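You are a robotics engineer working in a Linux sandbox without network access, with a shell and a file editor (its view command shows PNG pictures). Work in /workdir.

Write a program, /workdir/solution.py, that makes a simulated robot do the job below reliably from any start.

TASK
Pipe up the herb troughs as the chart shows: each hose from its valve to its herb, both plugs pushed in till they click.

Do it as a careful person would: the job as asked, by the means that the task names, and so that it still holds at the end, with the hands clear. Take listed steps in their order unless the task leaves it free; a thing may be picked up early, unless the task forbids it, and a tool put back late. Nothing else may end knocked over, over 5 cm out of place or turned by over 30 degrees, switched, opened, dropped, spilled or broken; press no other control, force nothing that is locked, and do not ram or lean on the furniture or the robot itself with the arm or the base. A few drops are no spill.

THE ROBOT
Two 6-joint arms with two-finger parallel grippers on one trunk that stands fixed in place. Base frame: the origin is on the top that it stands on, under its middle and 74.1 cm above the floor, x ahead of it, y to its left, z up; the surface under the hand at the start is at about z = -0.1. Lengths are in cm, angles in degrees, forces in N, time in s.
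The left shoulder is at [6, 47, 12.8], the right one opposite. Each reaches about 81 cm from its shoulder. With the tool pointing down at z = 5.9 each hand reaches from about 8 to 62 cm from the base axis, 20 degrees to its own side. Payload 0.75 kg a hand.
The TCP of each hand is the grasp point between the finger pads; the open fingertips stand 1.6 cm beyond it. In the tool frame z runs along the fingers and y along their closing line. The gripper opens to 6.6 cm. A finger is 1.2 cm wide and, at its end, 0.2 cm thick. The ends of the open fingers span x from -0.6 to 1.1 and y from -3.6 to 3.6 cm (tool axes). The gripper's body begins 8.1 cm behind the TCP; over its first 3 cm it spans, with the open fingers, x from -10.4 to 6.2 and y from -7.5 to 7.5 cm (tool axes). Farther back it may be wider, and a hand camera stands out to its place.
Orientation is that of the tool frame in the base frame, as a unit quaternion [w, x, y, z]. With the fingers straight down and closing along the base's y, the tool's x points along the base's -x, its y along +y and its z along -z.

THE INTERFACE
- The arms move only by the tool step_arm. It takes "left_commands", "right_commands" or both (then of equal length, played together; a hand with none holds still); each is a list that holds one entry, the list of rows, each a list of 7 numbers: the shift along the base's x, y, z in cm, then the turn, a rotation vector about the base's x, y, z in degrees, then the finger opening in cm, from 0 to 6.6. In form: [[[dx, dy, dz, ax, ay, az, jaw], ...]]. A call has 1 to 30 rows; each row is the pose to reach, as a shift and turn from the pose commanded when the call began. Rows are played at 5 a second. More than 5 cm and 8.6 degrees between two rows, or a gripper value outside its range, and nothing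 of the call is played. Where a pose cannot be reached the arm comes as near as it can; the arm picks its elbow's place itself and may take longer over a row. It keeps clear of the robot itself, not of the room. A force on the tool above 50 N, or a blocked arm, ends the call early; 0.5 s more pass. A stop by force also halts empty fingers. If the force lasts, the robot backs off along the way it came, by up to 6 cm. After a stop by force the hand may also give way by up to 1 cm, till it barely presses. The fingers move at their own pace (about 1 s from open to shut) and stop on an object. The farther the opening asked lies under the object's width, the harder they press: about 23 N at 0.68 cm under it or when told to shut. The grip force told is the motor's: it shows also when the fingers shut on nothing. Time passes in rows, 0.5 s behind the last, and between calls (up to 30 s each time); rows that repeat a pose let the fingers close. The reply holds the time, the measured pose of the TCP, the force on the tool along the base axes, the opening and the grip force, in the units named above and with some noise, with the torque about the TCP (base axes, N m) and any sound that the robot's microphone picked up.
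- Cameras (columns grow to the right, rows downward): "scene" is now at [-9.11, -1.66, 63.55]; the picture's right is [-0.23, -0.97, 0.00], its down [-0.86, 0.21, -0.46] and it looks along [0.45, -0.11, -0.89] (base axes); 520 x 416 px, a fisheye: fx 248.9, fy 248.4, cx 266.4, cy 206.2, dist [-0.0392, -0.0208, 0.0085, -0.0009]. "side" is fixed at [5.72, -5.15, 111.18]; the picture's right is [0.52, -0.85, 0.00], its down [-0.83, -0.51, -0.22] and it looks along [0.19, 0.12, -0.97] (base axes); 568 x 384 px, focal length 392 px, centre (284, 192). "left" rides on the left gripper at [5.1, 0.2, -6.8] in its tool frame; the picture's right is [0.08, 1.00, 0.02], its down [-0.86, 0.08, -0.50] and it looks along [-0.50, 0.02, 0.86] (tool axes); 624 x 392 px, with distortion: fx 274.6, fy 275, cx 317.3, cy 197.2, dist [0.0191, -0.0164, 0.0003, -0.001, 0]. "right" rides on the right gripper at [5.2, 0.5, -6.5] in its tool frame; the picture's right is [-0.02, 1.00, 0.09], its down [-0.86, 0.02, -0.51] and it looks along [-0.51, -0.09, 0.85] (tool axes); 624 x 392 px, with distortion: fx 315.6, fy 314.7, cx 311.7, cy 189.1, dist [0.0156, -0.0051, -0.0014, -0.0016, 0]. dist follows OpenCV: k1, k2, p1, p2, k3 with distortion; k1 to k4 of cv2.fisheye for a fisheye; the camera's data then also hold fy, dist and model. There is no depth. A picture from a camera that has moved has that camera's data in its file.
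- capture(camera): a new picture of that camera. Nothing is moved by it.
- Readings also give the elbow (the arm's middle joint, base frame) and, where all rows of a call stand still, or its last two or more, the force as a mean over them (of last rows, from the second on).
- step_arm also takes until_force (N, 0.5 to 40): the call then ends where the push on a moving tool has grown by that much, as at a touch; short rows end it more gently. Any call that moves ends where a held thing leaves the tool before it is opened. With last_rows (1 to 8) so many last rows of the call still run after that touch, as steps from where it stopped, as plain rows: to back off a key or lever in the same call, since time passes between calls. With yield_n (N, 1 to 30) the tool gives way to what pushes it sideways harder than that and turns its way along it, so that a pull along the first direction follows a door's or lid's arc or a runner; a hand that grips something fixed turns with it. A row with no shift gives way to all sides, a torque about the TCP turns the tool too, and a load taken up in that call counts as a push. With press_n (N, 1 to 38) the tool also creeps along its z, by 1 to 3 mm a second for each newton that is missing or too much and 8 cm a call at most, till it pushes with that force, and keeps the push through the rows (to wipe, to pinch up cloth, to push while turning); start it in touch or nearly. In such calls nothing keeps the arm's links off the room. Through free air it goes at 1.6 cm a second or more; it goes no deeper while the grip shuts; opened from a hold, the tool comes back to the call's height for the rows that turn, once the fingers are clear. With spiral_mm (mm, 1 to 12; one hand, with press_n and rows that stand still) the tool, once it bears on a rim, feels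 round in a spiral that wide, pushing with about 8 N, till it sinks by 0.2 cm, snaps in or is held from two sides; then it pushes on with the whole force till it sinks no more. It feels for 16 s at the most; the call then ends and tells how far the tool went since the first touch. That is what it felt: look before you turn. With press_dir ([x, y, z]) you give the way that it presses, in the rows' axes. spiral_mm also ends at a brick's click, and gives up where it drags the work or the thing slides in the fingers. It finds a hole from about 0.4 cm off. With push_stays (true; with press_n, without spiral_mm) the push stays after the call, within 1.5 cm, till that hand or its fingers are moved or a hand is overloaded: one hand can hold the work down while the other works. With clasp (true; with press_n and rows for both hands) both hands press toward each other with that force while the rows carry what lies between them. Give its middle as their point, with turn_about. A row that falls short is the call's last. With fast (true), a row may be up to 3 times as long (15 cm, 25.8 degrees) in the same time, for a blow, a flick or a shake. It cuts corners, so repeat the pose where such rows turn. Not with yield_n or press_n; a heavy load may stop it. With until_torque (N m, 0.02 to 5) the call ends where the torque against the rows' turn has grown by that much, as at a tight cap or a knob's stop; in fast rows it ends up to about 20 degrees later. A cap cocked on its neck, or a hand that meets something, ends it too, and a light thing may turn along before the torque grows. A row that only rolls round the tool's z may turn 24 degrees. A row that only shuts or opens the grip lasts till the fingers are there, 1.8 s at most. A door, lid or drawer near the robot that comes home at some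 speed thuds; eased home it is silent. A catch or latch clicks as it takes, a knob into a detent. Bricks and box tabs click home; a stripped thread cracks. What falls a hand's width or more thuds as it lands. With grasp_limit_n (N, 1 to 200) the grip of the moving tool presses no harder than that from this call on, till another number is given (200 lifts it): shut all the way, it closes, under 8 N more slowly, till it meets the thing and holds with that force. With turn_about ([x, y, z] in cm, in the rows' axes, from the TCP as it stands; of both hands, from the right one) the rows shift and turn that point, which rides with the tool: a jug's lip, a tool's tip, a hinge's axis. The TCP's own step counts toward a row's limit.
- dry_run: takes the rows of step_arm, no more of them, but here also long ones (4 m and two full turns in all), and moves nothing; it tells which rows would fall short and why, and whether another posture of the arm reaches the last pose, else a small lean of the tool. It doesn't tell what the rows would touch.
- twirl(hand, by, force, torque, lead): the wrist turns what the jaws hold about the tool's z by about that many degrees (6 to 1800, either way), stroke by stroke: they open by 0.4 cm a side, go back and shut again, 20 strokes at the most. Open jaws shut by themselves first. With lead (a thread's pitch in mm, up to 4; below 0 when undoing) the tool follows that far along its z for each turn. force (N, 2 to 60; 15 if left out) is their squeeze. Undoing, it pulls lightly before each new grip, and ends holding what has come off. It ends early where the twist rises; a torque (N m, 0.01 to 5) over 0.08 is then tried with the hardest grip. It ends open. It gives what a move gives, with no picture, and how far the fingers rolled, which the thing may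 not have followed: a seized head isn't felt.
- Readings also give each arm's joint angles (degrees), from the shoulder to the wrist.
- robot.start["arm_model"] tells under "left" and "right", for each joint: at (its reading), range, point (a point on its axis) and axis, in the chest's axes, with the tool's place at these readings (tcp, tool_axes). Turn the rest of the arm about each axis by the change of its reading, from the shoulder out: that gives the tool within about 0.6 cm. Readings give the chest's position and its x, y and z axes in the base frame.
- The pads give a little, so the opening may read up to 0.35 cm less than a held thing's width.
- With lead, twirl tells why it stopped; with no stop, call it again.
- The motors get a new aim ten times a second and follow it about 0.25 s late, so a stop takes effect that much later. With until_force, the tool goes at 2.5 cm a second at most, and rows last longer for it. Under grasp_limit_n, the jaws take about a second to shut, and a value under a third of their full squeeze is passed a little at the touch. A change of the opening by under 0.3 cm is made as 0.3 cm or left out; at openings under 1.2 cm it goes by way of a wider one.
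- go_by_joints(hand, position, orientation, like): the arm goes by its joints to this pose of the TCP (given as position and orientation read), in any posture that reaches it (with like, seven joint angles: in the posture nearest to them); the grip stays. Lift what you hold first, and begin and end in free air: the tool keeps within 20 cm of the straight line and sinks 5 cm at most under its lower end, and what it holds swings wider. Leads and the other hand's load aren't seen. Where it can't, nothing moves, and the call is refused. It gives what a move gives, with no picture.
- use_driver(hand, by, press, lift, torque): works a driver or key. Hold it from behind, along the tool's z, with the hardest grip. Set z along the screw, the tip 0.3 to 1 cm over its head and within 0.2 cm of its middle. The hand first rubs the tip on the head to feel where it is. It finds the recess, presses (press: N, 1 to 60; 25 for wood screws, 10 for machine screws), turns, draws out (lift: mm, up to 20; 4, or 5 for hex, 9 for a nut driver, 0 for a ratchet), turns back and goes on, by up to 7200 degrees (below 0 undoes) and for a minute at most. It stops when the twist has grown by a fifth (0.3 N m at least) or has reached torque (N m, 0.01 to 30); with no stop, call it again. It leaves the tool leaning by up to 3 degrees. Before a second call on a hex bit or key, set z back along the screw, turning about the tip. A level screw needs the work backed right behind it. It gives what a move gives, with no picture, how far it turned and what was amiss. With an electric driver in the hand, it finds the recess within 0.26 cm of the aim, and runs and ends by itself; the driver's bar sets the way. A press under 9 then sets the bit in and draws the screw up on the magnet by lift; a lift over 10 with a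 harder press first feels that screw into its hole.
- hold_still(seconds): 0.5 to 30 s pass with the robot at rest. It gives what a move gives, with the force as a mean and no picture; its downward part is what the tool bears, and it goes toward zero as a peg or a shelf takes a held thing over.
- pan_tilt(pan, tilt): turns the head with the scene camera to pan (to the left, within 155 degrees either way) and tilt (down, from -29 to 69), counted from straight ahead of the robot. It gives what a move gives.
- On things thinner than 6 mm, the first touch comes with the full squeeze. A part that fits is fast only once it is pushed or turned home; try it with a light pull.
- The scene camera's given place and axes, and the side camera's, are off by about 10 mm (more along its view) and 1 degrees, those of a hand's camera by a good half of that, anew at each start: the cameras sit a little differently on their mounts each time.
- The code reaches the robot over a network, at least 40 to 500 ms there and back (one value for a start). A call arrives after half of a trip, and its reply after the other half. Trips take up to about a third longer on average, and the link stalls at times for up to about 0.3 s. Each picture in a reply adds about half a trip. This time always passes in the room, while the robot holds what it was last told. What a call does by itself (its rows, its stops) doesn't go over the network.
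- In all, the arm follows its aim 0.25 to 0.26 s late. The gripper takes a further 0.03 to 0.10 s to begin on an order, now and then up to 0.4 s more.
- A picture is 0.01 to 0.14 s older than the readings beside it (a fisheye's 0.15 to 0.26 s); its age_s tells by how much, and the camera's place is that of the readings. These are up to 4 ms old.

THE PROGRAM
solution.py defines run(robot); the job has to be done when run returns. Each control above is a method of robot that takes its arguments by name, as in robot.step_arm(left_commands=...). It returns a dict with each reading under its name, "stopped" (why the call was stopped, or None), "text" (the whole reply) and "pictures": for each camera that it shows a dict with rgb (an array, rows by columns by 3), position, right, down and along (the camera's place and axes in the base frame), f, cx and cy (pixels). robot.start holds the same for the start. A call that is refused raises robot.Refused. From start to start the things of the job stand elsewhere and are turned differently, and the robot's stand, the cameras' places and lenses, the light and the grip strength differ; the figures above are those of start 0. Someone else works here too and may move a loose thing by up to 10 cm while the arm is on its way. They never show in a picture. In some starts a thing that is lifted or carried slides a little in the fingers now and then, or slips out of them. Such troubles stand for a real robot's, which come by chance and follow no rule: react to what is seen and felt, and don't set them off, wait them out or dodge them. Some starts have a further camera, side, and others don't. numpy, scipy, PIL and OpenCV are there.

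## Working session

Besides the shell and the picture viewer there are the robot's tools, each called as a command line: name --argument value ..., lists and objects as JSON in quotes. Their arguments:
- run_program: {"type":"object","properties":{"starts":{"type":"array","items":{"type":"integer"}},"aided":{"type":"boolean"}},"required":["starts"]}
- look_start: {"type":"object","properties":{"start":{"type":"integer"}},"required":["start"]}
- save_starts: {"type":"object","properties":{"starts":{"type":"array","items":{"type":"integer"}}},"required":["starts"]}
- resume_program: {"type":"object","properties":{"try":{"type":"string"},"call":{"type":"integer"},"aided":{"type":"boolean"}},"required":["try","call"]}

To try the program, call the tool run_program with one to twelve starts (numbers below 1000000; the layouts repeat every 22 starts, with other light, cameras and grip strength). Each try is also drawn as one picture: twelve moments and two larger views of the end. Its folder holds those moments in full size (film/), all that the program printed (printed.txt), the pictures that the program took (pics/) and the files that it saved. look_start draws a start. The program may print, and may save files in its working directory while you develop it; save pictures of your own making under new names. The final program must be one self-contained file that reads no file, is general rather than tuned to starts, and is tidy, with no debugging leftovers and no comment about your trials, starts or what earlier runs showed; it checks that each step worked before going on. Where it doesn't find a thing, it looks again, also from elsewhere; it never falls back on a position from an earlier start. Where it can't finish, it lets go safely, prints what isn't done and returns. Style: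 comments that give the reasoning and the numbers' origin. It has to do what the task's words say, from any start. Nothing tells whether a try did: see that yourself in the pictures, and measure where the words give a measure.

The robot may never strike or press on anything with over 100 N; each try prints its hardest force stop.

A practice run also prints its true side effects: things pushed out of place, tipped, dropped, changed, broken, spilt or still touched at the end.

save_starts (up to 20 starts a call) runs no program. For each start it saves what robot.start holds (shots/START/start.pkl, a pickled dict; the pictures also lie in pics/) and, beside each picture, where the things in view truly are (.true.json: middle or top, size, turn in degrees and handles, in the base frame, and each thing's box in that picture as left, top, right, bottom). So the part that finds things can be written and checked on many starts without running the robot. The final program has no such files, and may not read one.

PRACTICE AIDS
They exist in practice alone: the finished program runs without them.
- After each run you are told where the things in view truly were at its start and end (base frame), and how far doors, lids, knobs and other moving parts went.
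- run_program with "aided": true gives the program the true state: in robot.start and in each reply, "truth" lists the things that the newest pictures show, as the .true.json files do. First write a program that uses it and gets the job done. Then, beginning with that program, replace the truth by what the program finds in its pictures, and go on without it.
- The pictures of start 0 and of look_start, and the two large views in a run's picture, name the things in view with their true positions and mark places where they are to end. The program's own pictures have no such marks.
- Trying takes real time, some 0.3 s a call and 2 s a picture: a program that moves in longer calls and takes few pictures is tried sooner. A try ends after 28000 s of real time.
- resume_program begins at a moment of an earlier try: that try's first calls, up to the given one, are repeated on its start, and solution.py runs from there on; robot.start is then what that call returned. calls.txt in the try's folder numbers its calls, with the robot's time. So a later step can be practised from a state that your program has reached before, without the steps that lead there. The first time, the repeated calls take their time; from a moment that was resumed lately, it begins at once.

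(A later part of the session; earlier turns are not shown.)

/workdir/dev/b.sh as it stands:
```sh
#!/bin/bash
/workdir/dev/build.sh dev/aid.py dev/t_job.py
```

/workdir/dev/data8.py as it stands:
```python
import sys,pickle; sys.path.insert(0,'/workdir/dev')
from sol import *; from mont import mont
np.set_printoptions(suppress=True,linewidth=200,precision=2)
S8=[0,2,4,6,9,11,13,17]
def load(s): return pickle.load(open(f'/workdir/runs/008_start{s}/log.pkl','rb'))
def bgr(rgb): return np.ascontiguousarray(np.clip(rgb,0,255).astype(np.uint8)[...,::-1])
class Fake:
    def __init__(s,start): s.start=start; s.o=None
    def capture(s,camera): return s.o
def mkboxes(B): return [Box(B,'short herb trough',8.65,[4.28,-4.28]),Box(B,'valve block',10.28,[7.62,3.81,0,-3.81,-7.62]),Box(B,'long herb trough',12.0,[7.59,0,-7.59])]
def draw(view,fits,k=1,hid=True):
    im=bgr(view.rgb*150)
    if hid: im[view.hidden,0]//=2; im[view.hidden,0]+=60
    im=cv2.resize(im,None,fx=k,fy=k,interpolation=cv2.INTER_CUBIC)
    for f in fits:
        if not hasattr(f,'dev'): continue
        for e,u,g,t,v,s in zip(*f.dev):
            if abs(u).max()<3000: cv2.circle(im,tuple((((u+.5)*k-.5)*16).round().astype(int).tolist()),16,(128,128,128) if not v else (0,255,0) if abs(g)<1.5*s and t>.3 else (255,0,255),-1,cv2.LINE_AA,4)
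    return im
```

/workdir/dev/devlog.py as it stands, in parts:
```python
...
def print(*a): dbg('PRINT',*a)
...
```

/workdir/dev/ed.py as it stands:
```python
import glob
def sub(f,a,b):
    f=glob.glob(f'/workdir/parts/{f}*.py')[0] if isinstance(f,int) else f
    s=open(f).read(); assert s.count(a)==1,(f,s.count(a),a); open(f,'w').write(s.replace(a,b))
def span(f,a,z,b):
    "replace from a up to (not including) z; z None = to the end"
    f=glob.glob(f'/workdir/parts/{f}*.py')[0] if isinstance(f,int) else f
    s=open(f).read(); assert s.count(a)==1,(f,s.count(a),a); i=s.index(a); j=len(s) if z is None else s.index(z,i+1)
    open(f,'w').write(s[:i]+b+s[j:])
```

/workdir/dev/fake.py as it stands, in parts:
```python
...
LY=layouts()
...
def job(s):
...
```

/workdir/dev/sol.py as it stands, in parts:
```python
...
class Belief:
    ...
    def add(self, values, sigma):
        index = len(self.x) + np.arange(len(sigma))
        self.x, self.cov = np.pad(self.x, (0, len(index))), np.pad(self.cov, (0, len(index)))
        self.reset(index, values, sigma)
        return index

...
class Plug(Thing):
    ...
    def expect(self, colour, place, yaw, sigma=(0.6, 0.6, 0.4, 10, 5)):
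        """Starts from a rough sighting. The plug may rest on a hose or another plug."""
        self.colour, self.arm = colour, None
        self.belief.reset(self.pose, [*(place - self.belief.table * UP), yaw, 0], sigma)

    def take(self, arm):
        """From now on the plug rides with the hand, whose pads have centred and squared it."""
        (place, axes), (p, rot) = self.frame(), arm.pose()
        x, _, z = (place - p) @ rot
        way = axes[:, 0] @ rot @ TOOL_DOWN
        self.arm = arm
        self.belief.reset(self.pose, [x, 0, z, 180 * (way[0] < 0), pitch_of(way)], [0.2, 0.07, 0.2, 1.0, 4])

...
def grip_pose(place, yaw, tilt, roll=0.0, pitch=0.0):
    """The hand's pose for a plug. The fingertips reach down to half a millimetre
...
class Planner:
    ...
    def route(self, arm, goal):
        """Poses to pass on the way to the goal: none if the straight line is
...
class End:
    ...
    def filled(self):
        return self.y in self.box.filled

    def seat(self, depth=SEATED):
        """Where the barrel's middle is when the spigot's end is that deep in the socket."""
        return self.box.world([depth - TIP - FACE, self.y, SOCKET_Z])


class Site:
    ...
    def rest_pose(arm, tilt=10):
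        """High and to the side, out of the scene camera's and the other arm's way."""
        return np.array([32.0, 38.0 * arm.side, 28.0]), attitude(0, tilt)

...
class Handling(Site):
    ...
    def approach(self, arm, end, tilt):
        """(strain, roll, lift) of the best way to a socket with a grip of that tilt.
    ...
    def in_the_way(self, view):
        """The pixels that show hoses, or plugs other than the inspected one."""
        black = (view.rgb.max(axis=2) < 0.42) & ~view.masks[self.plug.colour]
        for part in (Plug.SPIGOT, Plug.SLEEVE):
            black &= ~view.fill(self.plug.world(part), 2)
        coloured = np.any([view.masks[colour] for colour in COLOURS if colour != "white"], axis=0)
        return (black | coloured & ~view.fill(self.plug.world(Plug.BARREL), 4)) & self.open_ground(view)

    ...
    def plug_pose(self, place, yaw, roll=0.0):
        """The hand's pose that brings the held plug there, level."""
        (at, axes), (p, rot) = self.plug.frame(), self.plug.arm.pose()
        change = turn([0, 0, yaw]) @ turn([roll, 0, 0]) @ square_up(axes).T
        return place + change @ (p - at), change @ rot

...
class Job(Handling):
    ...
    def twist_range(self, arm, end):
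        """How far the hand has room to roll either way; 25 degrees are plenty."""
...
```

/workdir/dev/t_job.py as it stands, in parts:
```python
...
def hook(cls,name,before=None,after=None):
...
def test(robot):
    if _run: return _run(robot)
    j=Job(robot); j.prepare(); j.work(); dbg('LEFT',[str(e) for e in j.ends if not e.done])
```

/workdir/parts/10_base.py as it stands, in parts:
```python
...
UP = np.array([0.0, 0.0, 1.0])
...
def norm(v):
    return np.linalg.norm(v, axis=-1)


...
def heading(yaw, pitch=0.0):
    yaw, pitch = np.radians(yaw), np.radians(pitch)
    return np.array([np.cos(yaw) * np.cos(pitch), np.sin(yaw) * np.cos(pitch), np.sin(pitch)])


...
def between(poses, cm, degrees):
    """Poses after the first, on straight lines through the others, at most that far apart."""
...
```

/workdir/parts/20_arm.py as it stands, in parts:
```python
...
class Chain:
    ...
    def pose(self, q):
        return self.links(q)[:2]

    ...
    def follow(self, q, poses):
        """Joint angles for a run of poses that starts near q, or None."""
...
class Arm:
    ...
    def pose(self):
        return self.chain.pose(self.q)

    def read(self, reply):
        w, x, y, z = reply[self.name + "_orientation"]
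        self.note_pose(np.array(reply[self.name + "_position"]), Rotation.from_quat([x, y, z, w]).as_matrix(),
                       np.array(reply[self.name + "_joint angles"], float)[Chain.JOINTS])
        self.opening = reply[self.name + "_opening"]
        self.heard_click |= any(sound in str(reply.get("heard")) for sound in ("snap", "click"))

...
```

```bash
cd /workdir && cat dev/t_job.py dev/aid.py dev/devlog.py dev/sum.py dev/ins.py dev/d.sh dev/fake.py dev/o_reach.py dev/o_top.py
```

```text
# ---- dev hooks
OV=None
def hook(cls,name,before=None,after=None):
    f=getattr(cls,name)
    def g(*a,**k):
        if before: before(*a,**k)
        r=f(*a,**k)
        if after:
            try: after(r,*a,**k)
            except Exception as e: dbg('hookerr',name,repr(e))
        return r
    setattr(cls,name,g)
def perr(P):
    if not t_plugs(P.colour): return ''
    at,ax=P.frame(); tp,td=t_near(P.colour,at); ax=square_up(ax)
    return f'err {(at-tp)@ax} yaw {wrap(yaw_of(ax[:,0])-yaw_of(td)):.0f} pitch {pitch_of(ax[:,0]):.0f}/{pitch_of(td):.0f}'
def berr(b):
    t_boxes(); k=b.name[0]
    if k not in TB: return ''
    return f'err {np.r_[b.frame()[0]-TB[k]["c"],b.yaw-TB[k]["yaw"]]} size {b.belief.size:.3f}/{TB[k]["s"]:.3f}'
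def a_accept(r,fit,*a,**k):
    th=fit.thing; name=getattr(th,'name',type(th).__name__)
    extra=perr(th) if isinstance(th,Plug) else berr(th) if isinstance(th,Box) else ''
    if isinstance(th,Plug) and th.arm: extra=f'held {th.belief.x[th.pose]} '+extra
    dbg('      fit',f'p{SPY.pic}',name,'ok' if r else 'NO',f'{fit.met:.2f}/{fit.seen:.0f} z{norm(fit.z):.1f}',extra)
    if OV: OV(fit)
hook(Fit,'accept',after=a_accept)
hook(Job,'pick',before=lambda j,arm,t,*a,**k:dbg('PICK',arm.name,j.plug.colour,j.belief.x[j.plug.pose],*a,t),after=lambda r,j,arm,*a,**k:dbg('  picked',arm.opening,j.belief.x[j.plug.pose]))
hook(Job,'connect',before=lambda j,arm,e:dbg(' CONNECT',e,e.y))
hook(Job,'work_in',before=lambda j,arm,e,roll,*a,**k:dbg('  work_in roll',roll),after=lambda r,*a,**k:dbg('  work_in ->',r))
hook(Job,'twist',before=lambda j,arm,pose,angles,push:angles[0]>5 and dbg('    twist',angles,float(push)))
hook(Job,'lay_down',before=lambda *a,**k:dbg(' LAY DOWN'))
hook(Job,'survey',before=lambda j,arm,b:dbg('SURVEY',arm.name,b.name))
hook(Job,'prepare',after=lambda r,j:dbg('ENDS',[(e.colour[0],e.box.name[0],e.y) for e in j.ends]))
hook(Job,'candidates',after=lambda r,j:dbg('CANDS',' '.join(f'{o[0].colour[0]}{o[0].box.name[0]}({o[1][0]:.0f},{o[1][1]:.0f},{o[2]:.0f})' for o in r)))
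def a_sight(r,j,arm,end,*a,**k):
    s=''; t_boxes(); key=end.box.name[0]
    if key in TB and t_plugs(j.plug.colour):
        tp,td=t_near(j.plug.colour,j.plug.frame()[0]); so,yaw=t_socket(key,end.y)
        fresh=any(t['name'][0]==key and t['name'] in NOM for t in SPY.truth)
        s=f'true {(tp+td*TIP*TB[key]["s"]-so)@turn([0,0,yaw])} yaw {wrap(yaw_of(td)-yaw):.0f} pitch {pitch_of(td):.0f}'+('' if fresh else ' (stale)')
    dbg('    sight',r[1],'' if r[0] else 'unseen',s)
hook(Job,'sight_socket',after=a_sight)
def a_move(r,arm,p,rot,*a,**k):
    at,ax=arm.pose(); q=arm.chain.solve(p,rot,arm.q)
    if norm(at-p)>MOVE_TOL and k.get('push') is None: dbg('     moveerr',arm.name[0],at-p,'dq',arm.q-q,'q',arm.q.round(0))
MOVE_TOL=float(__import__('os').environ.get('MOVE_TOL',0.6))
hook(Arm,'move',after=a_move)
def test(robot):
    if _run: return _run(robot)
    j=Job(robot); j.prepare(); j.work(); dbg('LEFT',[str(e) for e in j.ends if not e.done])
NOM={'short herb trough':17.3,'long herb trough':24.0,'valve block':20.57}
def t_plugs(colour,truth=None):
    return [(np.array(t['centre']),heading(t['yaw']+90,t['tilt']-90)) for t in (truth or SPY.truth) if t['name']==colour+' hose plug']
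def t_near(colour,p,truth=None): return min(t_plugs(colour,truth),key=lambda t:norm(t[0]-p))
TB={}
def t_boxes():
    for t in SPY.truth:
        if t['name'] in NOM: TB[t['name'][0]]=dict(c=np.r_[t['centre'][:2],t['foot_top_z'][0]],yaw=wrap(t['yaw']+90),s=t['size'][0]/NOM[t['name']],tilt=t['tilt'])
    return TB
def t_socket(k,u):
    b=TB[k]; return b['c']+b['s']*turn([0,0,b['yaw']])@[-FACE,u,SOCKET_Z],b['yaw']


# ---- dev logging
import pickle as _pk, time as _tm, traceback as _tb
np.set_printoptions(suppress=True,linewidth=200,precision=2)
LOG=[]; DBG=[]
def dbg(*a): DBG.append(f'{SPY.n:4d} {SPY.t:5.0f} '+' '.join(f'{x:.2f}' if isinstance(x,(float,np.floating)) else str(x) for x in a))
class Spy:
    def __init__(s,r):
        s.r=r; s.start=r.start; s.Refused=r.Refused; s.truth=r.start.get('truth',[]); s.n=0; s.t=0; s.pic=0
    def __getattr__(s,k):
        def f(**kw):
            s.n+=1
            try: o=getattr(s.r,k)(**kw)
            except s.Refused as e:
                LOG.append(dict(n=s.n,call=k,kw=kw,refused=str(e))); dbg('REFUSED',k,e); raise
            s.truth=o.get('truth',s.truth); s.t=o.get('time',s.t)
            keep={a:b for a,b in o.items() if a not in('text','pictures')}
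            if k=='capture':
                s.pic+=1; keep['pic']=s.pic; keep['pictures']={c:{a:b for a,b in p.items() if a!='rgb'} for c,p in o['pictures'].items()}
            if o.get('stopped'): dbg('STOPPED',o['stopped'])
            if o.get('heard'): dbg('   heard',o['heard'])
            LOG.append(dict(n=s.n,call=k,kw=kw,o=keep)); return o
        return f
_print=print
def print(*a): dbg('PRINT',*a)
_run=globals().get('run')
def run(robot):
    global SPY
    SPY=Spy(robot); t0=_tm.process_time()
    try: test(SPY)
    except Exception: dbg(_tb.format_exc()); _print('EXC')
    dbg('END cpu',_tm.process_time()-t0,'pics',SPY.pic)
    if not getattr(robot,'replay',0)==1:
        _pk.dump(dict(start=dict(robot.start),log=LOG),open('log.pkl','wb')); open('dbg.txt','w').write('\n'.join(DBG)+'\n'); _print(' '*3000)
"""sum.py RUNNO: short summary of each start of a run"""
import sys,glob,re
for d in sorted(glob.glob(f'/workdir/runs/{int(sys.argv[1]):03d}_start*'),key=lambda d:int(d.split('start')[-1])):
    L=open(d+'/dbg.txt').read().split('\n'); s=int(d.split('start')[-1])
    ok=sum('work_in -> True' in l for l in L); no=sum('work_in -> False' in l for l in L)
    print(f'== {s} (L{s%22}) in {ok} miss {no} picks',sum(' PICK' in l for l in L),[l for l in L if 'END cpu' in l][0][:10])
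    last=None
    for k,l in enumerate(L):
        if 'PRINT' in l or 'STOPPED' in l or 'REFUSED' in l or 'LEFT [\'' in l or 'hookerr' in l or re.match(r'\S*(Error|Setback)',l) or 'heard' in l and 'snap' not in l or 'CHECK' in l:
            if l[10:]!=last: print('  ',l[:4],l[10:150].replace('PRINT ','').replace('the ','') if l[:4].strip().isdigit() else l[:150])
            last=l[10:]
"""ins.py RUNNO: one line per insertion try"""
import sys,glob,re,numpy as np
def vec(s): return np.array(s.split(),float)
for d in sorted(glob.glob(f'/workdir/runs/{int(sys.argv[1]):03d}_start*'),key=lambda d:int(d.split('start')[-1])):
    if sys.argv[2:] and d.split('start')[-1] not in sys.argv[2:]: continue
    print(d[-8:]); cur=None
    for l in open(d+'/dbg.txt'):
        w=l.split()
        if ' PICK' in l: arm=w[3][0]+w[-1]
        if 'CONNECT' in l: name=w[4][0]+w[8][0]
        if 'work_in roll' in l: F=0; cur=[]; head=f'{w[0]} {name} {arm} r{w[4]}'
        if ' twist ' in l: F=w[-1][:-1]
        if ' sight ' in l and cur is not None:
            m=re.findall(r'\[([^\]]*)\]',l); b=vec(m[0]) if 'None' not in l else None; t=vec(m[-1]) if 'true' in l and 'stale' not in l else None
            cur.append((b,t,l.split('pitch')[-1].split()[0] if 'pitch' in l else ''))
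        if cur is not None and ('work_in ->' in l or 'PRINT' in l):
            b,t,_=cur[min(3,len(cur)-1)] if cur else (None,None,0)
            f=lambda v:'-' if v is None else ','.join(f'{10*x:.0f}' for x in v)
            print(' ',head,'bel',f(b),'true',f(t),'|',' '.join((f'{10*t[0]:.0f}' if t is not None else f'~{10*b[0]:.0f}' if b is not None else '?') for b,t,p in cur[4:]),'F',F,'p',cur[-1][2] if cur else '',w[-1]); cur=None
#!/bin/bash
# d.sh START from to [pattern to drop]
d=$(ls -d /workdir/runs/*_start$1 | tail -1)
awk -v a=$2 -v b=$3 '$1>=a && $1<=b' $d/dbg.txt | grep -v -E "${4:-XXXX}" | sed -E 's/^ *([0-9]+) +[0-9]+ /\1 /; s/ +/ /g; s/ size [0-9.\/]+//; s/\[ /[/g; s/([^0-9])0\./\1./g; s/ fit//; s/ trough| block//; s/pitch/p/; s/yaw/y/' | cut -c1-150
import sys,time,glob,os; sys.path.insert(0,'/workdir/dev')
from data8 import *
def layouts():
    f='/workdir/dev/layouts.pkl'; LY=pickle.load(open(f,'rb')) if os.path.exists(f) else {}
    for d in sorted(glob.glob('/workdir/runs/*_start*')):
        s=int(d.split('start')[-1])%22
        if s in LY or int(d.split('/')[-1][:3])<21 or not os.path.exists(d+'/log.pkl'): continue
        B={}
        for e in pickle.load(open(d+'/log.pkl','rb'))['log'][:50]:
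            for t in e.get('o',{}).get('truth',[]):
                if t['name'] in('short herb trough','long herb trough','valve block'): B[t['name'][0]]=(t['centre'],wrap(t['yaw']+90),t['size'])
        if len(B)==3: LY[s]=B
    pickle.dump(LY,open(f,'wb')); return LY
LY=layouts()
CH={0:(53.9,2.5),2:(60,0),3:(60.9,1.4),4:(58.6,1.9),5:(59,-1.2),6:(61.6,-2.2),7:(61.5,5.4),8:(59.1,3.8),9:(62,-1.5),10:(61.9,1.8),11:(56.9,1.2),13:(49.6,4.5),14:(59.5,0),15:(54.8,2.6),16:(56.7,4.6),17:(61.2,3),18:(57.6,11),20:(56.4,-2.8),21:(60,-3.3)}
def job(s):
    rb=Fake(pickle.load(open(f'/workdir/shots/{s}/start.pkl','rb'))); J=Job(rb); L=LY[s%22]; b=J.belief
    for box in J.boxes: c,y,size=L[box.name[0]]; b.x[box.pose]=[c[0],c[1],y]
    b.x[b.room]=[-.4,L['l'][2][0]/24.]
    b.x[J.chart.pose]=[*CH.get(s%22,(57.5,0)),12.6,0]
    l,sh,v=J.boxes
    J.ends=[End(c,v,y) for c,y in zip(COLOURS,v.sockets)]+[End(c,*e) for c,e in zip(COLOURS,[(sh,-4.28),(l,7.59),(sh,4.28),(l,0.),(l,-7.59)])]
    return J
from fake import *
for s in sorted(LY):
    if sys.argv[1:] and str(s) not in sys.argv: continue
    J=job(s); print(s,*[f'{k}({c[0]:.0f},{c[1]:.0f};{y:.0f})' for k,(c,y,_) in LY[s].items()],CH.get(s))
    o='   '
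    for e in J.ends:
        r=sorted((round(st+((t-35)/14)**2,1),a.name[0],t,ro) for a in J.arms for t in (17,22,28,35,42,48) for st,ro,_ in [J.approach(a,e,t)])
        o+=f' {e.colour[0]}{e.box.name[0]}:'+('%s/%s%d/%d'%r[0] if r[0][0]<1e9 else 'NONE')+f'[{sum(x[0]<1e9 for x in r)}]'
    print(o)
from fake import *; from mont import mont
J=job(0); ims=[]
for s in sys.argv[1:]:
  for r in pickle.load(open(f'/workdir/dev/top{s}.pkl','rb')):
    v=View.__new__(View); v.__dict__.update(r['view']); v.rgb=v.rgb.astype(np.float32); v.belief=J.belief; J.belief.x[J.belief.room]=r['table'],r['size']
    J.belief.x[J.plug.pose]=r['x']; J.plug.colour=r['colour']; J.open_ground=lambda v:r['ground']
    w=J.way_in(v)
    if w[0]+w[1]<0.05: continue
    im=np.uint8(np.clip(v.rgb[...,::-1]*170,0,255)).copy()
    path,bl=trace_hose(v,r['ground'],J.plug.place,r['yaw'],12)
    for p in v.project(path): cv2.circle(im,tuple(p.round().astype(int)),1,(0,255,255),-1)
    for g in J.hose_grips(v)[:1]: cv2.circle(im,tuple(v.project(g[1]).round().astype(int)),6,(0,255,0),1)
    u=int(np.clip(v.project(J.plug.place)[0],130,494)); ims.append((im[:200,u-130:u+130],r['tag']+' %.2f %.1f %.0f'%w))
mont([i for i,t in ims],'/workdir/view/a.png',6,1.15,[t for i,t in ims])
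```

```bash
cd /workdir && python3 - <<'E'
import sys; sys.path.insert(0,'dev')
from ed import *
sub(60,"(view.rgb.max(axis=2) < 0.42)","(view.rgb.max(axis=2) < 0.33)")
s=open('dev/t_job.py').read()
a=s.index("hook(Job,'pick'"); b=s.index("def a_sight")
s=s[:a]+'''hook(Job,'grip',before=lambda j,arm,t,*a,**k:dbg('PICK',arm.name,j.plug.colour,j.belief.x[j.plug.pose],*a,t),after=lambda r,j,arm,*a,**k:dbg('  gripped',arm.opening,j.belief.x[j.plug.pose]))
hook(Job,'connect',before=lambda j,arm,e:dbg(' CONNECT',e,e.y,j.approach(arm,e,j.plug.tilt)))
hook(Job,'reseat',before=lambda j,e:dbg(' CONNECT',e,e.y,'CHECK reseat'))
ROLL=[0]
hook(Job,'line_up',before=lambda j,arm,e,roll:ROLL.append(roll))
hook(Job,'work_in',before=lambda j,arm,e:dbg('  work_in roll',ROLL[-1]),after=lambda r,j,arm,e:dbg('  work_in ->',r if e.clicked or not r else 'Stuck'))
hook(Job,'twist',before=lambda j,arm,pose,angles,push:angles[0]>5 and dbg('    twist',angles,float(push)))
hook(Job,'lay_down',before=lambda *a,**k:dbg(' LAY DOWN'))
hook(Job,'way_in',after=lambda r,j,v:dbg(' WAY',j.plug.colour,f'p{SPY.pic}',np.array(r)))
hook(Job,'plan_pull',after=lambda r,j,v,e:dbg(' PULL',f'p{SPY.pic}',e,r and (r[0].name,r[1][0],r[2][0])))
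hook(Arm,'set_jaw',after=lambda r,a,jaw:jaw==0 and dbg('   shut',a.opening))
hook(Job,'search',before=lambda j,e:dbg('CHECK search',e))
hook(Job,'fetch',before=lambda j,e,p,a:dbg('FETCH',e,p))
hook(Job,'measure_depth',after=lambda r,j,e:dbg('DEPTH' if r is not None and r>.7 else 'CHECK depth',e,r))
hook(Job,'survey',before=lambda j,arm,b:dbg('SURVEY',arm.name,b.name))
hook(Job,'prepare',after=lambda r,j:dbg('ENDS' if [e.y for e in j.ends]==[7.62,3.81,0,-3.81,-7.62,-4.28,7.59,4.28,0,-7.59] else 'CHECK ENDS',[(e.colour[0],e.box.name[0],e.y) for e in j.ends]))
hook(Job,'candidates',after=lambda r,j:dbg('CANDS',f'p{SPY.pic}',' '.join(f'{o[1].colour[0]}{o[1].box.name[0]}({o[2][0]:.0f},{o[2][1]:.0f},{o[3]:.0f})' for o in r)))
'''+s[b:]
s=s[:s.index("def test(robot)")]+"def test(robot): return _run(robot)\n"
open('dev/t_job.py','w').write(s)
s=open('dev/sum.py').read()
s=s.replace("picks',sum(' PICK' in l for l in L),","picks',sum(' PICK' in l for l in L),'pulls',sum(' PULL' in l for l in L),")
open('dev/sum.py','w').write(s)
E
cat > dev/o_route.py <<'E'
from fake import *
for s in sorted(LY):
    if sys.argv[1:] and str(s) not in sys.argv: continue
    J=job(s); o=f'{s}: '
    for e in J.ends:
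        r=min(((st+((t-35)/14)**2+norm(e.seat()-a.chain.points[1])/30,a.name,t,ro,li) for a in J.arms for t in (17,22,28,35,42,48) for st,ro,li in [J.approach(a,e,t)]))
        if r[0]==np.inf: o+=' NONE'; continue
        a=J.arms[r[1]=='right']
        for x in J.ends: x.box.filled.add(x.y)
        e.box.filled.discard(e.y)
        def put(pose):
            q=a.chain.follow(a.chain.at,between([a.chain.pose(a.chain.at),pose],5,10))[-1]; a.q_read=q
        put(J.rest_pose(a)); 
        st=grip_pose(np.array([28,10*a.side,7.]),0,r[2]); a.q_read=a.chain.follow(a.q,between([a.pose(),st],5,10))[-1]
        J.plug.expect(e.colour,np.array([28,10*a.side,7.]),0); J.plug.take(a)
        g=J.plug_pose(e.seat(-4)+r[4]*UP,e.box.yaw,r[3]); via=J.planner.route(a,g)
        res='in:'+('X' if via is None else str(len(via)))
        if via is not None:
            a.q_read=a.chain.follow(a.q,between([a.pose(),*via,g,J.plug_pose(e.seat(),e.box.yaw,r[3])],3,6))[-1]
            tw=J.twist_range(a,e); J.plug.arm=None; e.box.filled.add(e.y); p,rot=a.pose()
            a.q_read=a.chain.follow(a.q,between([a.pose(),(p-4*heading(e.box.yaw)+r[4]*UP,rot)],3,6))[-1]
            via=J.planner.route(a,J.rest_pose(a)); res+=',out:'+('X' if via is None else str(len(via)))+('' if tw==[25,-25] else str(tw))
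        if res!='in:0,out:0': o+=f' {e.colour[0]}{e.box.name[0]}({res})'
        for b in J.boxes: b.filled.clear()
    print(o)
E
cd dev && time python3 o_route.py; cd .. && dev/b.sh
```

```text
0:  rv(in:0,out:1[15, -25]) yv(in:0,out:1) bv(in:0,out:1) rs(in:1,out:0) bs(in:1,out:0) wl(in:1,out:0) ol(in:1,out:0)
2: 
4:  yl(in:0,out:0[20, -25])
6:  yl(in:1,out:0[15, -15])
9:  wv(in:0,out:1) ov(in:0,out:1[20, -25])
11:  wl(in:1,out:0) ol(in:1,out:0)
13:  wv(in:0,out:1) ov(in:0,out:1) yl(in:1,out:1) wl(in:1,out:1) ol(in:3,out:1)
17:  rv(in:1,out:1[6, -10]) yv(in:0,out:1[15, -25]) bv(in:0,out:1) yl(in:0,out:1) wl(in:0,out:1) ol(in:0,out:1)
real	0m46.806s
user	0m46.900s
sys	0m0.084s
```

run_program --starts '[22,28,39]' --aided true

```text
start 22: the program ran to its end; ended at 52 s after 33 calls; force stops 0; side effects: none; picture: runs/025_start22/film.png
truly, at the start (base frame, cm): drip hose with red plugs middle [32.0, 39.9, 0.2]; red hose plug middle [41.0, 48.2, 0.6], turned -73.0 degrees; red hose plug middle [44.1, 41.5, 0.6], turned -50.0 degrees; drip hose with blue plugs middle [12.9, 17.9, 0.2]; blue hose plug middle [25.2, 15.7, 0.6], turned -122.0 degrees; blue hose plug middle [19.5, 6.4, 0.6], turned -144.0 degrees; drip hose with yellow plugs middle [24.1, -12.9, 0.2]; yellow hose plug middle [34.0, -5.9, 0.6], turned -76.0 degrees; yellow hose plug middle [36.7, -13.4, 0.6], turned -77.0 degrees; drip hose with white plugs middle [18.5, -4.2, 0.2]; white hose plug middle [31.3, -4.2, 0.7], turned -101.0 degrees; white hose plug middle [28.4, -6.3, 0.6], turned -75.0 degrees; drip hose with orange plugs middle [18.0, -26.6, 0.2]; orange hose plug middle [32.4, -25.1, 0.6], turned -123.0 degrees; orange hose plug middle [23.2, -39.8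, 0.6], turned -120.0 degrees; short herb trough middle [42.9, 21.0, 6.1], turned -151.0 degrees
truly, at the end (base frame, cm): drip hose with red plugs middle [32.0, 39.9, 0.2]; red hose plug middle [41.0, 48.2, 0.6], turned -73.0 degrees; red hose plug middle [44.1, 41.5, 0.6], turned -50.0 degrees; drip hose with blue plugs middle [12.9, 17.9, 0.2]; blue hose plug middle [25.2, 15.7, 0.6], turned -122.0 degrees; blue hose plug middle [19.5, 6.4, 0.6], turned -144.0 degrees; drip hose with yellow plugs middle [24.1, -12.9, 0.2]; yellow hose plug middle [34.0, -5.9, 0.6], turned -76.0 degrees; yellow hose plug middle [36.7, -13.4, 0.6], turned -77.0 degrees; drip hose with white plugs middle [18.5, -4.2, 0.2]; white hose plug middle [31.3, -4.2, 0.7], turned -101.0 degrees; white hose plug middle [28.4, -6.3, 0.6], turned -75.0 degrees; drip hose with orange plugs middle [18.0, -26.6, 0.2]; orange hose plug middle [32.4, -25.1, 0.6], turned -123.0 degrees; orange hose plug middle [23.2, -39.8, 0.6], turned -120.0 degrees; long herb trough middle [47.0, -28.3, 6.4], turned -61.0 degrees

start 28: the program ran to its end; ended at 1017 s after 566 calls; force stops 0; side effects: none; picture: runs/025_start28/film.png
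truly, at the start (base frame, cm): drip hose with red plugs middle [31.5, 31.1, -0.4]; red hose plug middle [44.1, 38.9, 0.0], turned -78.0 degrees; red hose plug middle [42.0, 23.8, 0.0], turned -81.0 degrees; drip hose with blue plugs middle [22.1, 9.9, -0.2]; blue hose plug middle [33.7, 16.1, 0.0], turned -74.0 degrees; blue hose plug middle [32.1, 6.2, 0.2], turned -103.0 degrees; drip hose with yellow plugs middle [31.4, 4.9, -0.3]; yellow hose plug middle [44.1, 6.9, 0.0], turned -105.0 degrees; yellow hose plug middle [41.5, -3.1, 0.0], turned -105.0 degrees; drip hose with white plugs middle [27.0, -20.2, -0.4]; white hose plug middle [32.1, -8.2, 0.0], turned -36.0 degrees; white hose plug middle [40.1, -17.4, 0.0], turned -65.0 degrees; drip hose with orange plugs middle [24.7, -41.1, -0.4]; orange hose plug middle [23.5, -29.4, 0.0], turned -3.0 degrees; orange hose plug middle [30.8, -29.9, 0.0], turned -3.0 degrees; valve block middle [52.5, -0.2, 4.1], turned -95.0 degrees
truly, at the end (base frame, cm): drip hose with red plugs middle [36.7, 18.0, 1.6]; red hose plug middle [48.0, 22.5, 3.9], turned -115.0 degrees; red hose plug middle [47.1, 8.0, 3.9], turned -94.0 degrees; drip hose with blue plugs middle [41.2, 16.7, 2.8]; blue hose plug middle [51.7, 30.4, 3.9], turned -113.0 degrees; blue hose plug middle [46.5, 0.4, 3.9], turned -97.0 degrees; drip hose with yellow plugs middle [44.6, -7.8, 1.4]; yellow hose plug middle [46.8, 4.1, 3.9], turned -93.0 degrees; yellow hose plug middle [58.6, -20.8, 3.9], turned -149.0 degrees; drip hose with white plugs middle [39.5, -12.7, 1.5]; white hose plug middle [46.1, -3.6, 3.9], turned -94.0 degrees; white hose plug middle [51.8, -24.6, 3.9], turned -150.0 degrees; drip hose with orange plugs middle [35.7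, -14.4, 1.6]; orange hose plug middle [45.8, -7.5, 3.9], turned -94.0 degrees; orange hose plug middle [45.1, -28.4, 3.9], turned -150.0 degrees; long herb trough middle [54.8, -29.9, 6.0], turned -151.0 degrees

start 39: the program ran to its end; ended at 2964 s after 2027 calls; force stops 0; side effects: none; picture: runs/025_start39/film.png
truly, at the start (base frame, cm): drip hose with red plugs middle [28.3, 36.8, 0.2]; red hose plug middle [39.4, 34.3, 0.5], turned -131.0 degrees; red hose plug middle [37.7, 28.3, 0.5], turned -112.0 degrees; drip hose with blue plugs middle [30.4, 14.7, 0.2]; blue hose plug middle [37.2, 26.1, 0.5], turned -58.0 degrees; blue hose plug middle [44.6, 12.9, 0.5], turned -77.0 degrees; drip hose with yellow plugs middle [26.6, -2.3, 0.2]; yellow hose plug middle [34.9, 7.6, 0.5], turned -64.0 degrees; yellow hose plug middle [39.4, -1.8, 0.5], turned -64.0 degrees; drip hose with white plugs middle [20.5, -4.3, 0.3]; white hose plug middle [32.9, -1.2, 0.6], turned -98.0 degrees; white hose plug middle [30.9, -12.6, 0.5], turned -108.0 degrees; drip hose with orange plugs middle [18.2, -15.5, 0.2]; orange hose plug middle [29.6, -15.2, 0.5], turned -119.0 degrees; orange hose plug middle [28.9, -23.4, 0.5], turned -104.0 degrees; long herb trough middle [44.3, -24.7, 6.3], turned -88.0 degrees
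truly, at the end (base frame, cm): drip hose with red plugs middle [34.9, 23.7, 0.8]; red hose plug middle [45.5, 22.1, 4.3], turned -109.0 degrees; red hose plug middle [45.1, 24.9, 0.5], turned -65.0 degrees; drip hose with blue plugs middle [45.8, 4.0, 1.0]; blue hose plug middle [45.5, 20.8, 0.5], turned -21.0 degrees; blue hose plug middle [61.9, -2.4, 4.2], turned -97.0 degrees; drip hose with yellow plugs middle [31.3, -14.3, 1.1]; yellow hose plug middle [27.9, 2.5, 0.5], turned -7.0 degrees; yellow hose plug middle [48.0, -16.9, 4.3], turned -80.0 degrees; drip hose with white plugs middle [34.2, -21.8, 1.4]; white hose plug middle [49.2, -24.3, 4.3], turned -80.0 degrees; drip hose with orange plugs middle [46.1, -18.3, 1.1]; orange hose plug middle [58.9, -13.7, 0.9], turned -165.0 degrees; orange hose plug middle [50.5, -31.6, 4.3], turned -83.0 degrees; short herb trough middle [52.4, 24.2, 6.1], turned -109.0 degrees; long herb trough middle [55.0, -23.3, 6.3], turned -80.0 degrees
```

```bash
cd /workdir && python3 dev/sum.py 25 | cut -c1-140; dev/d.sh 22 0 40
```

```text
== 22 (L0) in 0 miss 0 picks 0 pulls 0   33    52
     31  Interrupted: labels on short trough cannot be read
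     31  Interrupted: a pose is out of left arm's reach
     33  Not done: all plugs
== 28 (L6) in 10 miss 0 picks 10 pulls 1  566  1017
    450  red plug at valve block: left arm finds no free way
    566  All hoses are connected.
== 39 (L17) in 4 miss 20 picks 52 pulls 1 2027  2964
    198  orange plug at valve block: socket is not where it was
    245  orange plug at valve block: left arm fell short of a pose
    248  orange plug at valve block: plug is stuck short of click
    251   CONNECT orange plug at valve block -7.62 CHECK reseat
    257  CHECK depth orange plug at valve block None
    348  white plug at long trough: plug does not go in
    432  yellow plug at long trough: plug does not go in
    589  red plug at valve block: fingers do not get round plug
    687  blue plug at valve block: plug does not go in
    804  blue plug at valve block: a pose is out of right arm's reach
    807  blue plug at valve block: plug is stuck short of click
    810   CONNECT blue plug at valve block 0.00 CHECK reseat
    812  CHECK depth blue plug at valve block 0.54
    812  blue plug at valve block: socket cannot be reached
    815   CONNECT blue plug at valve block 0.00 CHECK reseat
    817  CHECK depth blue plug at valve block 0.53
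    817  blue plug at valve block: socket cannot be reached
    820   CONNECT blue plug at valve block 0.00 CHECK reseat
    822  CHECK depth blue plug at valve block 0.53
    822  blue plug at valve block: socket cannot be reached
    825   CONNECT blue plug at valve block 0.00 CHECK reseat
    827  CHECK depth blue plug at valve block 0.53
    827  blue plug at valve block: socket cannot be reached
    830   CONNECT blue plug at valve block 0.00 CHECK reseat
    832  CHECK depth blue plug at valve block 0.53
    832  blue plug at valve block: socket cannot be reached
    835   CONNECT blue plug at valve block 0.00 CHECK reseat
    837  CHECK depth blue plug at valve block 0.53
    837  blue plug at valve block: socket cannot be reached
    924  white plug at long trough: plug does not go in
   2027  Not done: red plug at valve block, yellow plug at valve block, blue plug at valve block, white plug at th
1 moveerr l [-.08 .08 .62] dq [-.69 -.64 -.59 .82 .2 -.55] q [21. -22. 102. -3. 90. 21.]
4 moveerr l [.1 -.36 -.67] dq [.76 .99 .4 -.16 -.2 .78] q [17. -5. 89. 4. 112. 18.]
5 p1 Fingers ok .84/115 z1.1 
8 p2 Fingers ok .93/117 z.4 
10 moveerr r [-.07 -.04 .77] dq [-.33 -.46 -1.03 .42 .61 -.01] q [21. -22. 101. -3. 90. 21.]
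13 moveerr r [.14 .14 -.96] dq [.17 .9 1.08 .02 -.73 .07] q [16. -5. 89. 4. 111. 17.]
14 p3 Fingers ok .88/114 z1.3 
17 p4 Fingers ok .86/115 z.3 
21 p5 Chart ok .89/160 z.6 
21 p5 long ok 1.00/70 z.4 err [-1.3 -.32 -.03 -.41]
21 p5 short ok .87/70 z.6 
21 p5 valve ok .86/70 z1.0 
21 SURVEY left short
23 p6 short NO .43/168 z4.0 err [-.88 -.39 .02 180.58]
25 p7 short NO .43/139 z6.2 err [-.88 -.39 .02 180.58]
26 moveerr l [-.02 -.1 -.74] dq [-.02 .63 .31 .31 -.38 .12] q [55. 29. 64. -29. 92. 100.]
27 p8 short NO .25/169 z3.9 err [-.88 -.39 .02 180.58]
29 p9 short NO .44/164 z5.9 err [-.88 -.39 .02 180.58]
31 p10 short NO .22/176 z4.8 err [-.88 -.39 .02 180.58]
31 PRINT Interrupted: the labels on the short cannot be read
31 PRINT Interrupted: a pose is out of the left arm's reach
31 PRINT Interrupted: a pose is out of the left arm's reach
33 PRINT Not done: all plugs
33 END cpu 5.18 pics 10
```

```bash
cd /workdir && python3 dev/ins.py 25 28 39; dev/d.sh 39 20 75 moveerr
```

```text
_start28
  75 yv l35 r0 bel 6,-0,1 true 5,0,-0 | 6 8 F 2.5 p 0 True
  122 yl r28 r30 bel 2,-0,1 true 4,1,-0 | 4 5 6 6 6 6 7 7 8 9 F 7.5 p 1 True
  185 wl r28 r10 bel 5,-0,1 true 6,0,-1 | 6 7 8 F 3.5 p 1 True
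  240 wv r35 r10 bel 6,0,1 true 6,-0,-0 | 7 8 F 2.5 p 1 True
  287 ol r35 r0 bel 6,0,1 true 6,-0,-1 | 6 8 F 3.5 p 0 True
  334 ov r35 r0 bel 7,0,1 true 7,-0,-0 | 9 F 2.5 p 1 True
  383 bv l42 r0 bel 7,0,0 true 8,-0,-0 |  F 2.5 p 1 True
  426 bs l28 r0 bel 7,-0,1 true 7,1,-0 |  F 2.5 p 1 True
  480 rs l28 r0 bel 7,0,1 true 8,0,-0 |  F 2.5 p 1 True
  523 rv l35 r0 bel 7,0,0 true 6,-0,-1 |  F 2.5 p 0 True
_start39
  75 ol r28 r-10 bel 3,1,1 true 4,-0,1 | 4 5 6 7 8 F 4.5 p 0 True
  132 ov r35 r40 bel 3,-1,1 true 4,-0,0 | 4 5 5 6 6 5 4 4 4 2 2 1 1 0 -1 -1 -1 -10 -18 -26 -35 -44 -53 -64 -72 -82 F -3.0 p -5 False
  233 ov l48 r-30 bel 7,0,4 true -1,2,2 |  F 3.5 p 1 pose
  291 wl r35 r-10 bel -1,0,2 true 0,-1,2 | 0 F 3.5 p 0 False
  312 wl r35 r-10 bel -0,-0,0 true 0,0,-0 | -1 -1 F 5.5 p -1 False
  335 wl r35 r-10 bel -1,1,2 true 0,1,1 | 0 F 3.5 p 2 False
  381 yl r35 r0 bel -2,-4,2 true -1,-4,2 |  F 3.5 p 0 False
  400 yl r35 r0 bel -2,-2,2 true -1,-1,1 | -1 -1 F 3.5 p 0 False
  423 yl r35 r0 bel -1,-2,1 true -1,-1,0 |  F 1.5 p 3 False
  466 yl r35 r0 bel -2,-4,-0 true -2,-4,-1 | -2 F 2.5 p 0 False
  487 yl r35 r0 bel -1,-2,0 true 0,-1,-1 | 0 F 3.5 p 1 False
  508 yl r35 r0 bel -2,-2,-0 true -1,-2,-1 |  F 2.5 p 0 False
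  554 rs l28 r0 bel 8,-0,1 true 8,0,0 |  F 2.5 p 1 True
  618 bv l48 r-20 bel 0,1,0 true 2,0,0 | 2 3 3 -2 F -3.0 p 2 False
  645 bv l48 r-20 bel 0,0,1 true 2,0,0 | 0 2 2 F 4.5 p 1 False
  670 bv l48 r-20 bel 0,0,1 true 1,-1,1 | 2 1 1 F 4.5 p 3 False
  739 bv r48 r30 bel -2,4,-3 true -1,4,-4 |  F 0 p -1 False
  756 bv r48 r30 bel -3,3,-4 true -1,4,-4 |  F 2.5 p 0 False
  781 bv r48 r30 bel 4,-0,0 true 4,1,-0 | 4 4 3 3 4 5 F 6.5 p 4 reach
  865 wl r35 r0 bel 2,-1,1 true 3,0,0 | 3 -1 F -3.0 p 2 False
  888 wl r35 r0 bel -0,-1,1 true 2,0,0 | 2 2 F 3.5 p 1 False
  911 wl r35 r0 bel 1,-0,1 true 1,0,0 | 1 F 3.5 p 1 False
  959 wl r35 r-10 bel -0,-0,1 true 0,0,1 | 0 F 4.5 p 0 False
  980 wl r35 r-10 bel 3,-0,1 true 4,0,0 | 4 4 4 4 4 4 3 3 4 4 2 -3 F -3.0 p 1 False
  1023 wl r35 r-10 bel 5,-1,1 true 6,-1,1 |  F 3.5 p 2 True
  1068 yl r28 r0 bel 5,1,1 true 4,0,-0 | 5 4 5 5 6 6 F 6.5 p -1 True
21 p5 Chart ok .86/160 z.8 
21 p5 long ok .93/70 z.3 err [.15 -.15 -.12 .72]
21 p5 short ok .94/70 z.5 
21 p5 valve ok .97/70 z.2 
21 SURVEY left short
23 p6 short ok .95/168 z1.2 err [.32 .26 -.25 .45]
25 p7 short ok .98/155 z1.2 err [.51 .2 -.45 .43]
27 p8 short ok .99/153 z.8 err [.53 .11 -.51 .29]
27 SURVEY left valve
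29 p9 valve ok .93/128 z1.2 
31 p10 valve ok .95/200 z.4 err [.45 .18 -.48 -.64]
33 p11 valve ok .97/205 z.8 err [.44 .17 -.48 -.64]
33 SURVEY right long
37 p12 long ok .93/219 z3.1 err [-.56 -.3 -.44 -.7 ]
39 p13 long ok .98/203 z.7 err [-.67 -.31 -.45 -.86]
41 p14 long ok .99/167 z.5 err [-.65 -.28 -.44 -.86]
41 SURVEY right valve
43 p15 valve ok .84/177 z1.7 err [-.15 -.24 -.4 -1.59]
45 p16 valve ok .95/175 z1.1 err [-.16 -.21 -.4 -1.75]
47 p17 valve ok .95/199 z.3 err [-.16 -.2 -.4 -1.75]
47 ENDS [('r', 'v', 7.62), ('y', 'v', 3.81), ('b', 'v', .0), ('w', 'v', -3.81), ('o', 'v', -7.62), ('r', 's', -4.28), ('y', 'l', 7.59), ('b', 's', 4.2
50 CANDS p18 ol(28,-23,-10) bv(45,13,10) rs(40,34,-40) yl(39,-2,30) ov(29,-15,-30) wl(31,-13,-20) wv(33,-1,-10) yv(35,8,30) bs(37,26,30) rv(38,28,-20)
50 FETCH the orange plug at the long [28.41 -23.08 .2 ]
52 p19 Plug ok .97/67 z.5 err [-.36 .23 -.19] y -1 p 1/0
52 WAY orange p19 [. . .]
52 PICK right orange [28.62 -23.08 .89 -15.39 1.41] .00 28
54 p20 Plug ok .92/65 z.7 err [-.42 .11 -.11] y -1 p 0/0
56 p21 Plug ok .97/63 z.6 err [-.49 .08 -.02] y -1 p -0/0
58 p22 Plug ok .97/62 z.3 err [-.5 .06 -.03] y -1 p -0/0
61 p23 Plug ok 1.00/61 z.3 err [-.48 .05 -.04] y -1 p -0/0
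62 shut 1.24
62 gripped 1.24 [.2 . 1.05 . -28.23]
64 p24 Plug ok .82/61 z.4 held [.16 -. 1.12 .04 -27.62] err [-.43 .03 -.06] y -1 p -0/0
65 CONNECT the orange plug at the long -7.59 (np.float64(.18677789057548547), np.int64(-10), 3.0)
67 p25 Plug ok .90/61 z.2 held [.14 -. 1.13 -.12 -26.73] err [-.52 .13 -.04] y -1 p 1/0
67 p25 long ok .97/33 z.8 err [-.51 -.09 -.33 -.64]
67 sight [-4.15 .02 2.39] true [-4.22 -.09 2.3 ] y 0 p 0
69 p26 Plug ok .90/59 z.1 held [.14 -. 1.13 -.03 -26.73] err [-.59 .07 -.19] y -0 p -0/-1
69 p26 long ok .96/52 z.8 err [-.49 -.09 -.32 -.62]
69 sight [-3.39 .04 .05] true [-3.42 -.02 -.04] y 0 p -1
71 p27 Plug ok .88/60 z.2 held [.15 -. 1.12 .05 -26.57] err [-.61 .02 -.2 ] y -0 p 0/-1
71 p27 long ok .96/49 z.5 err [-.48 -.07 -.31 -.66]
71 sight [-2.08 .19 .17] true [-2.11 .14 .06] y 0 p -1
73 p28 Plug ok .88/60 z.1 held [.15 -. 1.11 .1 -26.57] err [-.65 .12 -.22] y -0 p 0/-1
73 p28 long ok .98/42 z.4 err [-.47 -.07 -.32 -.72]
73 sight [-1.25 .25 .13] true [-1.21 .11 .06] y 0 p -1
75 p29 Plug ok .92/60 z.1 held [.16 -. 1.1 .07 -26.56] err [-.6 .03 -.16] y -1 p -0/-1
75 p29 long ok .95/37 z.4 err [-.46 -.07 -.32 -.73]
75 sight [-.71 .02 .1 ] true [-.71 -.01 -.04] y 0 p -1
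75 work_in roll -10
```

```bash
cd /workdir && dev/d.sh 39 75 100 'moveerr|Plug'; echo; dev/d.sh 39 278 350 'Plug'
```

```text
75 p29 long ok .95/37 z.4 err [-.46 -.07 -.32 -.73]
75 sight [-.71 .02 .1 ] true [-.71 -.01 -.04] y 0 p -1
75 work_in roll -10
80 p30 long ok .94/36 z.4 err [-.44 -.09 -.32 -.68]
80 sight [.09 .07 .12] true [.19 -.04 .06] y 0 p -1
80 twist [25, -25] 2.50
82 p31 long ok .94/35 z.2 err [-.43 -.07 -.32 -.73]
82 sight [.11 .06 .15] true [.19 -.04 .06] y 0 p -1
82 twist [25, -25] 3.50
84 p32 long ok .94/36 z.2 err [-.44 -.06 -.32 -.67]
84 sight [.21 .07 .13] true [.29 -.05 .06] y 0 p -1
84 twist [25, -25] 3.50
86 p33 long ok .95/38 z.2 err [-.45 -.05 -.31 -.74]
86 sight [.31 .06 .14] true [.39 -.05 .06] y 0 p -1
86 twist [25, -25] 3.50
88 p34 long ok .92/38 z.3 err [-.44 -.04 -.31 -.69]
88 sight [.33 .04 .12] true [.38 -.05 .02] y 0 p -2
88 twist [25, -25] 4.50
90 p35 long ok .95/37 z.3 err [-.43 -.06 -.31 -.67]
90 sight [.43 .05 .11] true [.49 -.05 .06] y 0 p -1
90 twist [25, -25] 4.50
92 p36 long ok .95/38 z.2 err [-.45 -.07 -.31 -.7 ]
92 sight [.52 .04 .11] true [.59 -.06 .06] y 0 p -1
92 twist [25, -25] 4.50
94 p37 long ok .95/39 z.4 err [-.46 -.04 -.3 -.74]
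94 sight [.64 .03 .11] true [.69 -.06 .06] y 0 p -1
94 twist [25, -25] 4.50
96 p38 long ok .87/39 z.4 err [-.48 -.04 -.3 -.76]
96 sight [.8 .02 .1 ] true [.79 -.06 -. ] y 0 p 0
96 twist [25, -25] 4.50
97 heard snap
97 work_in -> True

278 shut 1.22
278 gripped 1.22 [.22 . 1.27 . -34.83]
281 CONNECT the white plug at the long .00 (np.float64(.1111111111111111), np.int64(-10), 3.0)
283 p114 long ok .98/81 z.6 err [-.46 -.09 -.25 -.47]
283 sight [-4. -.09 2.85] true [-3.86 -.16 2.7 ] y 0 p 0
285 p115 long ok .95/78 z.7 err [-.46 -.1 -.26 -.52]
285 sight [-3.38 -.03 .09] true [-3.26 -.12 -. ] y 0 p 0
287 p116 long ok .94/79 z.3 err [-.46 -.1 -.26 -.53]
287 sight [-2.28 .17 -.02] true [-2.17 .13 -.1 ] y 0 p 0
289 p117 long ok .97/77 z.5 err [-.46 -.11 -.27 -.55]
289 sight [-1.34 .04 .11] true [-1.26 -.02 -. ] y 0 p 0
291 p118 long ok .97/74 z.6 err [-.46 -.09 -.26 -.54]
291 sight [-.68 -.01 -.01] true [-.56 .02 -.1 ] y 0 p 0
291 work_in roll -10
296 p119 long ok .91/66 z3.2 err [-.68 -.23 -.27 -.72]
296 sight [-.02 .05 .01] true [.04 -.05 -.05] y 0 p 4
296 twist [25, -25] 1.50
298 p120 long ok .92/76 z1.8 err [-.63 -.18 -.27 -.05]
298 sight [-.09 .16 .16] true [-.07 .06 .15] y 1 p 4
298 twist [25, -25] 2.50
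300 p121 long ok .95/77 z1.6 err [-.6 -.23 -.27 -.39]
300 sight [-.01 .05 .08] true [.14 -.02 .01] y 1 p 3
300 twist [25, -25] 3.50
302 p122 long ok .95/80 z2.7 err [-.63 -.26 -.27 -.47]
302 sight [-.08 .01 .23] true [.04 -.07 .2 ] y 0 p 0
303 p123 long ok .96/75 z.3 err [-.61 -.26 -.27 -.54]
303 sight [-.1 . .23] true [.04 -.07 .2 ] y 0 p 0
304 work_in -> False
306 p124 long ok .95/78 z.5 err [-.6 -.25 -.27 -.65]
306 sight [-3.42 .04 .1 ] true [-3.27 . -. ] y 0 p 0
308 p125 long ok .95/76 z.4 err [-.6 -.24 -.27 -.65]
308 sight [-2.27 .19 .31] true [-2.18 .08 .2 ] y 0 p 0
310 p126 long ok .97/80 z.4 err [-.59 -.24 -.27 -.68]
310 sight [-1.25 .05 .28] true [-1.16 -.05 .2 ] y 0 p 0
312 p127 long ok .97/73 z.3 err [-.59 -.24 -.27 -.66]
312 sight [-.56 .08 .12] true [-.47 -. -. ] y 0 p 0
312 work_in roll -10
317 p128 long ok .94/79 z2.1 err [-.7 -.29 -.27 -.62]
317 sight [.02 .07 .07] true [.03 .03 -. ] y 0 p 0
317 twist [25, -25] 2.50
319 p129 long ok .99/80 z1.4 err [-.76 -.29 -.28 -.7 ]
319 sight [-.12 -.04 .11] true [-.06 -.08 .1 ] y 0 p 0
319 twist [25, -25] 3.50
321 p130 long ok .96/79 z.9 err [-.77 -.29 -.28 -.63]
321 sight [-.05 .04 .06] true [-.06 -.08 -.04] y 0 p -1
321 twist [25, -25] 4.50
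323 p131 long ok .96/80 z1.6 err [-.71 -.22 -.28 -.62]
323 sight [-.04 -. .04] true [.03 .03 -.04] y 0 p -1
323 twist [25, -25] 5.50
325 p132 long ok .95/77 z3.4 err [-.77 -.27 -.27 -.41]
325 sight [-.05 -.04 .16] true [-.06 -.11 .16] y -1 p -1
326 p133 long ok .94/79 z.3 err [-.75 -.27 -.27 -.42]
326 sight [-.06 -.04 .16] true [-.06 -.11 .16] y -1 p -1
327 work_in -> False
329 p134 long ok .95/77 z.7 err [-.72 -.25 -.28 -.49]
329 sight [-3.59 -.14 -.23] true [-3.56 -.18 -.27] y 1 p 1
331 p135 long ok .94/81 z.2 err [-.72 -.25 -.28 -.49]
331 sight [-2.34 -.1 -.21] true [-2.26 -.13 -.27] y 0 p 1
333 p136 long ok .96/82 z.5 err [-.72 -.25 -.28 -.48]
333 sight [-1.3 .05 -.16] true [-1.27 .04 -.27] y 0 p 1
335 p137 long ok .97/74 z.4 err [-.72 -.24 -.28 -.47]
335 sight [-.74 -.05 -.11] true [-.66 -.12 -.17] y 0 p 1
335 work_in roll -10
340 p138 long ok .95/77 z2.7 err [-.76 -.27 -.28 -.55]
340 sight [-.02 .01 . ] true [.03 .07 -.03] y 1 p 2
340 twist [25, -25] 1.50
342 p139 long ok .96/73 z.8 err [-.78 -.35 -.28 -.64]
342 sight [-.11 .14 .08] true [-.07 .06 .05] y 1 p 4
342 twist [25, -25] 2.50
344 p140 long ok .96/81 z1.0 err [-.79 -.33 -.28 -.74]
344 sight [-.1 .09 .19] true [-.07 -.04 .15] y 1 p 4
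344 twist [25, -25] 3.50
346 p141 long ok .95/82 z2.3 err [-.77 -.29 -.28 -.54]
346 sight [-.07 .08 .15] true [.03 .07 .07] y 1 p 2
347 p142 long ok .98/81 z.3 err [-.74 -.3 -.27 -.55]
347 sight [-.09 .08 .14] true [.03 .07 .07] y 1 p 2
348 work_in -> False
348 PRINT the white plug at the long: the plug does not go in
348 LAY DOWN
```

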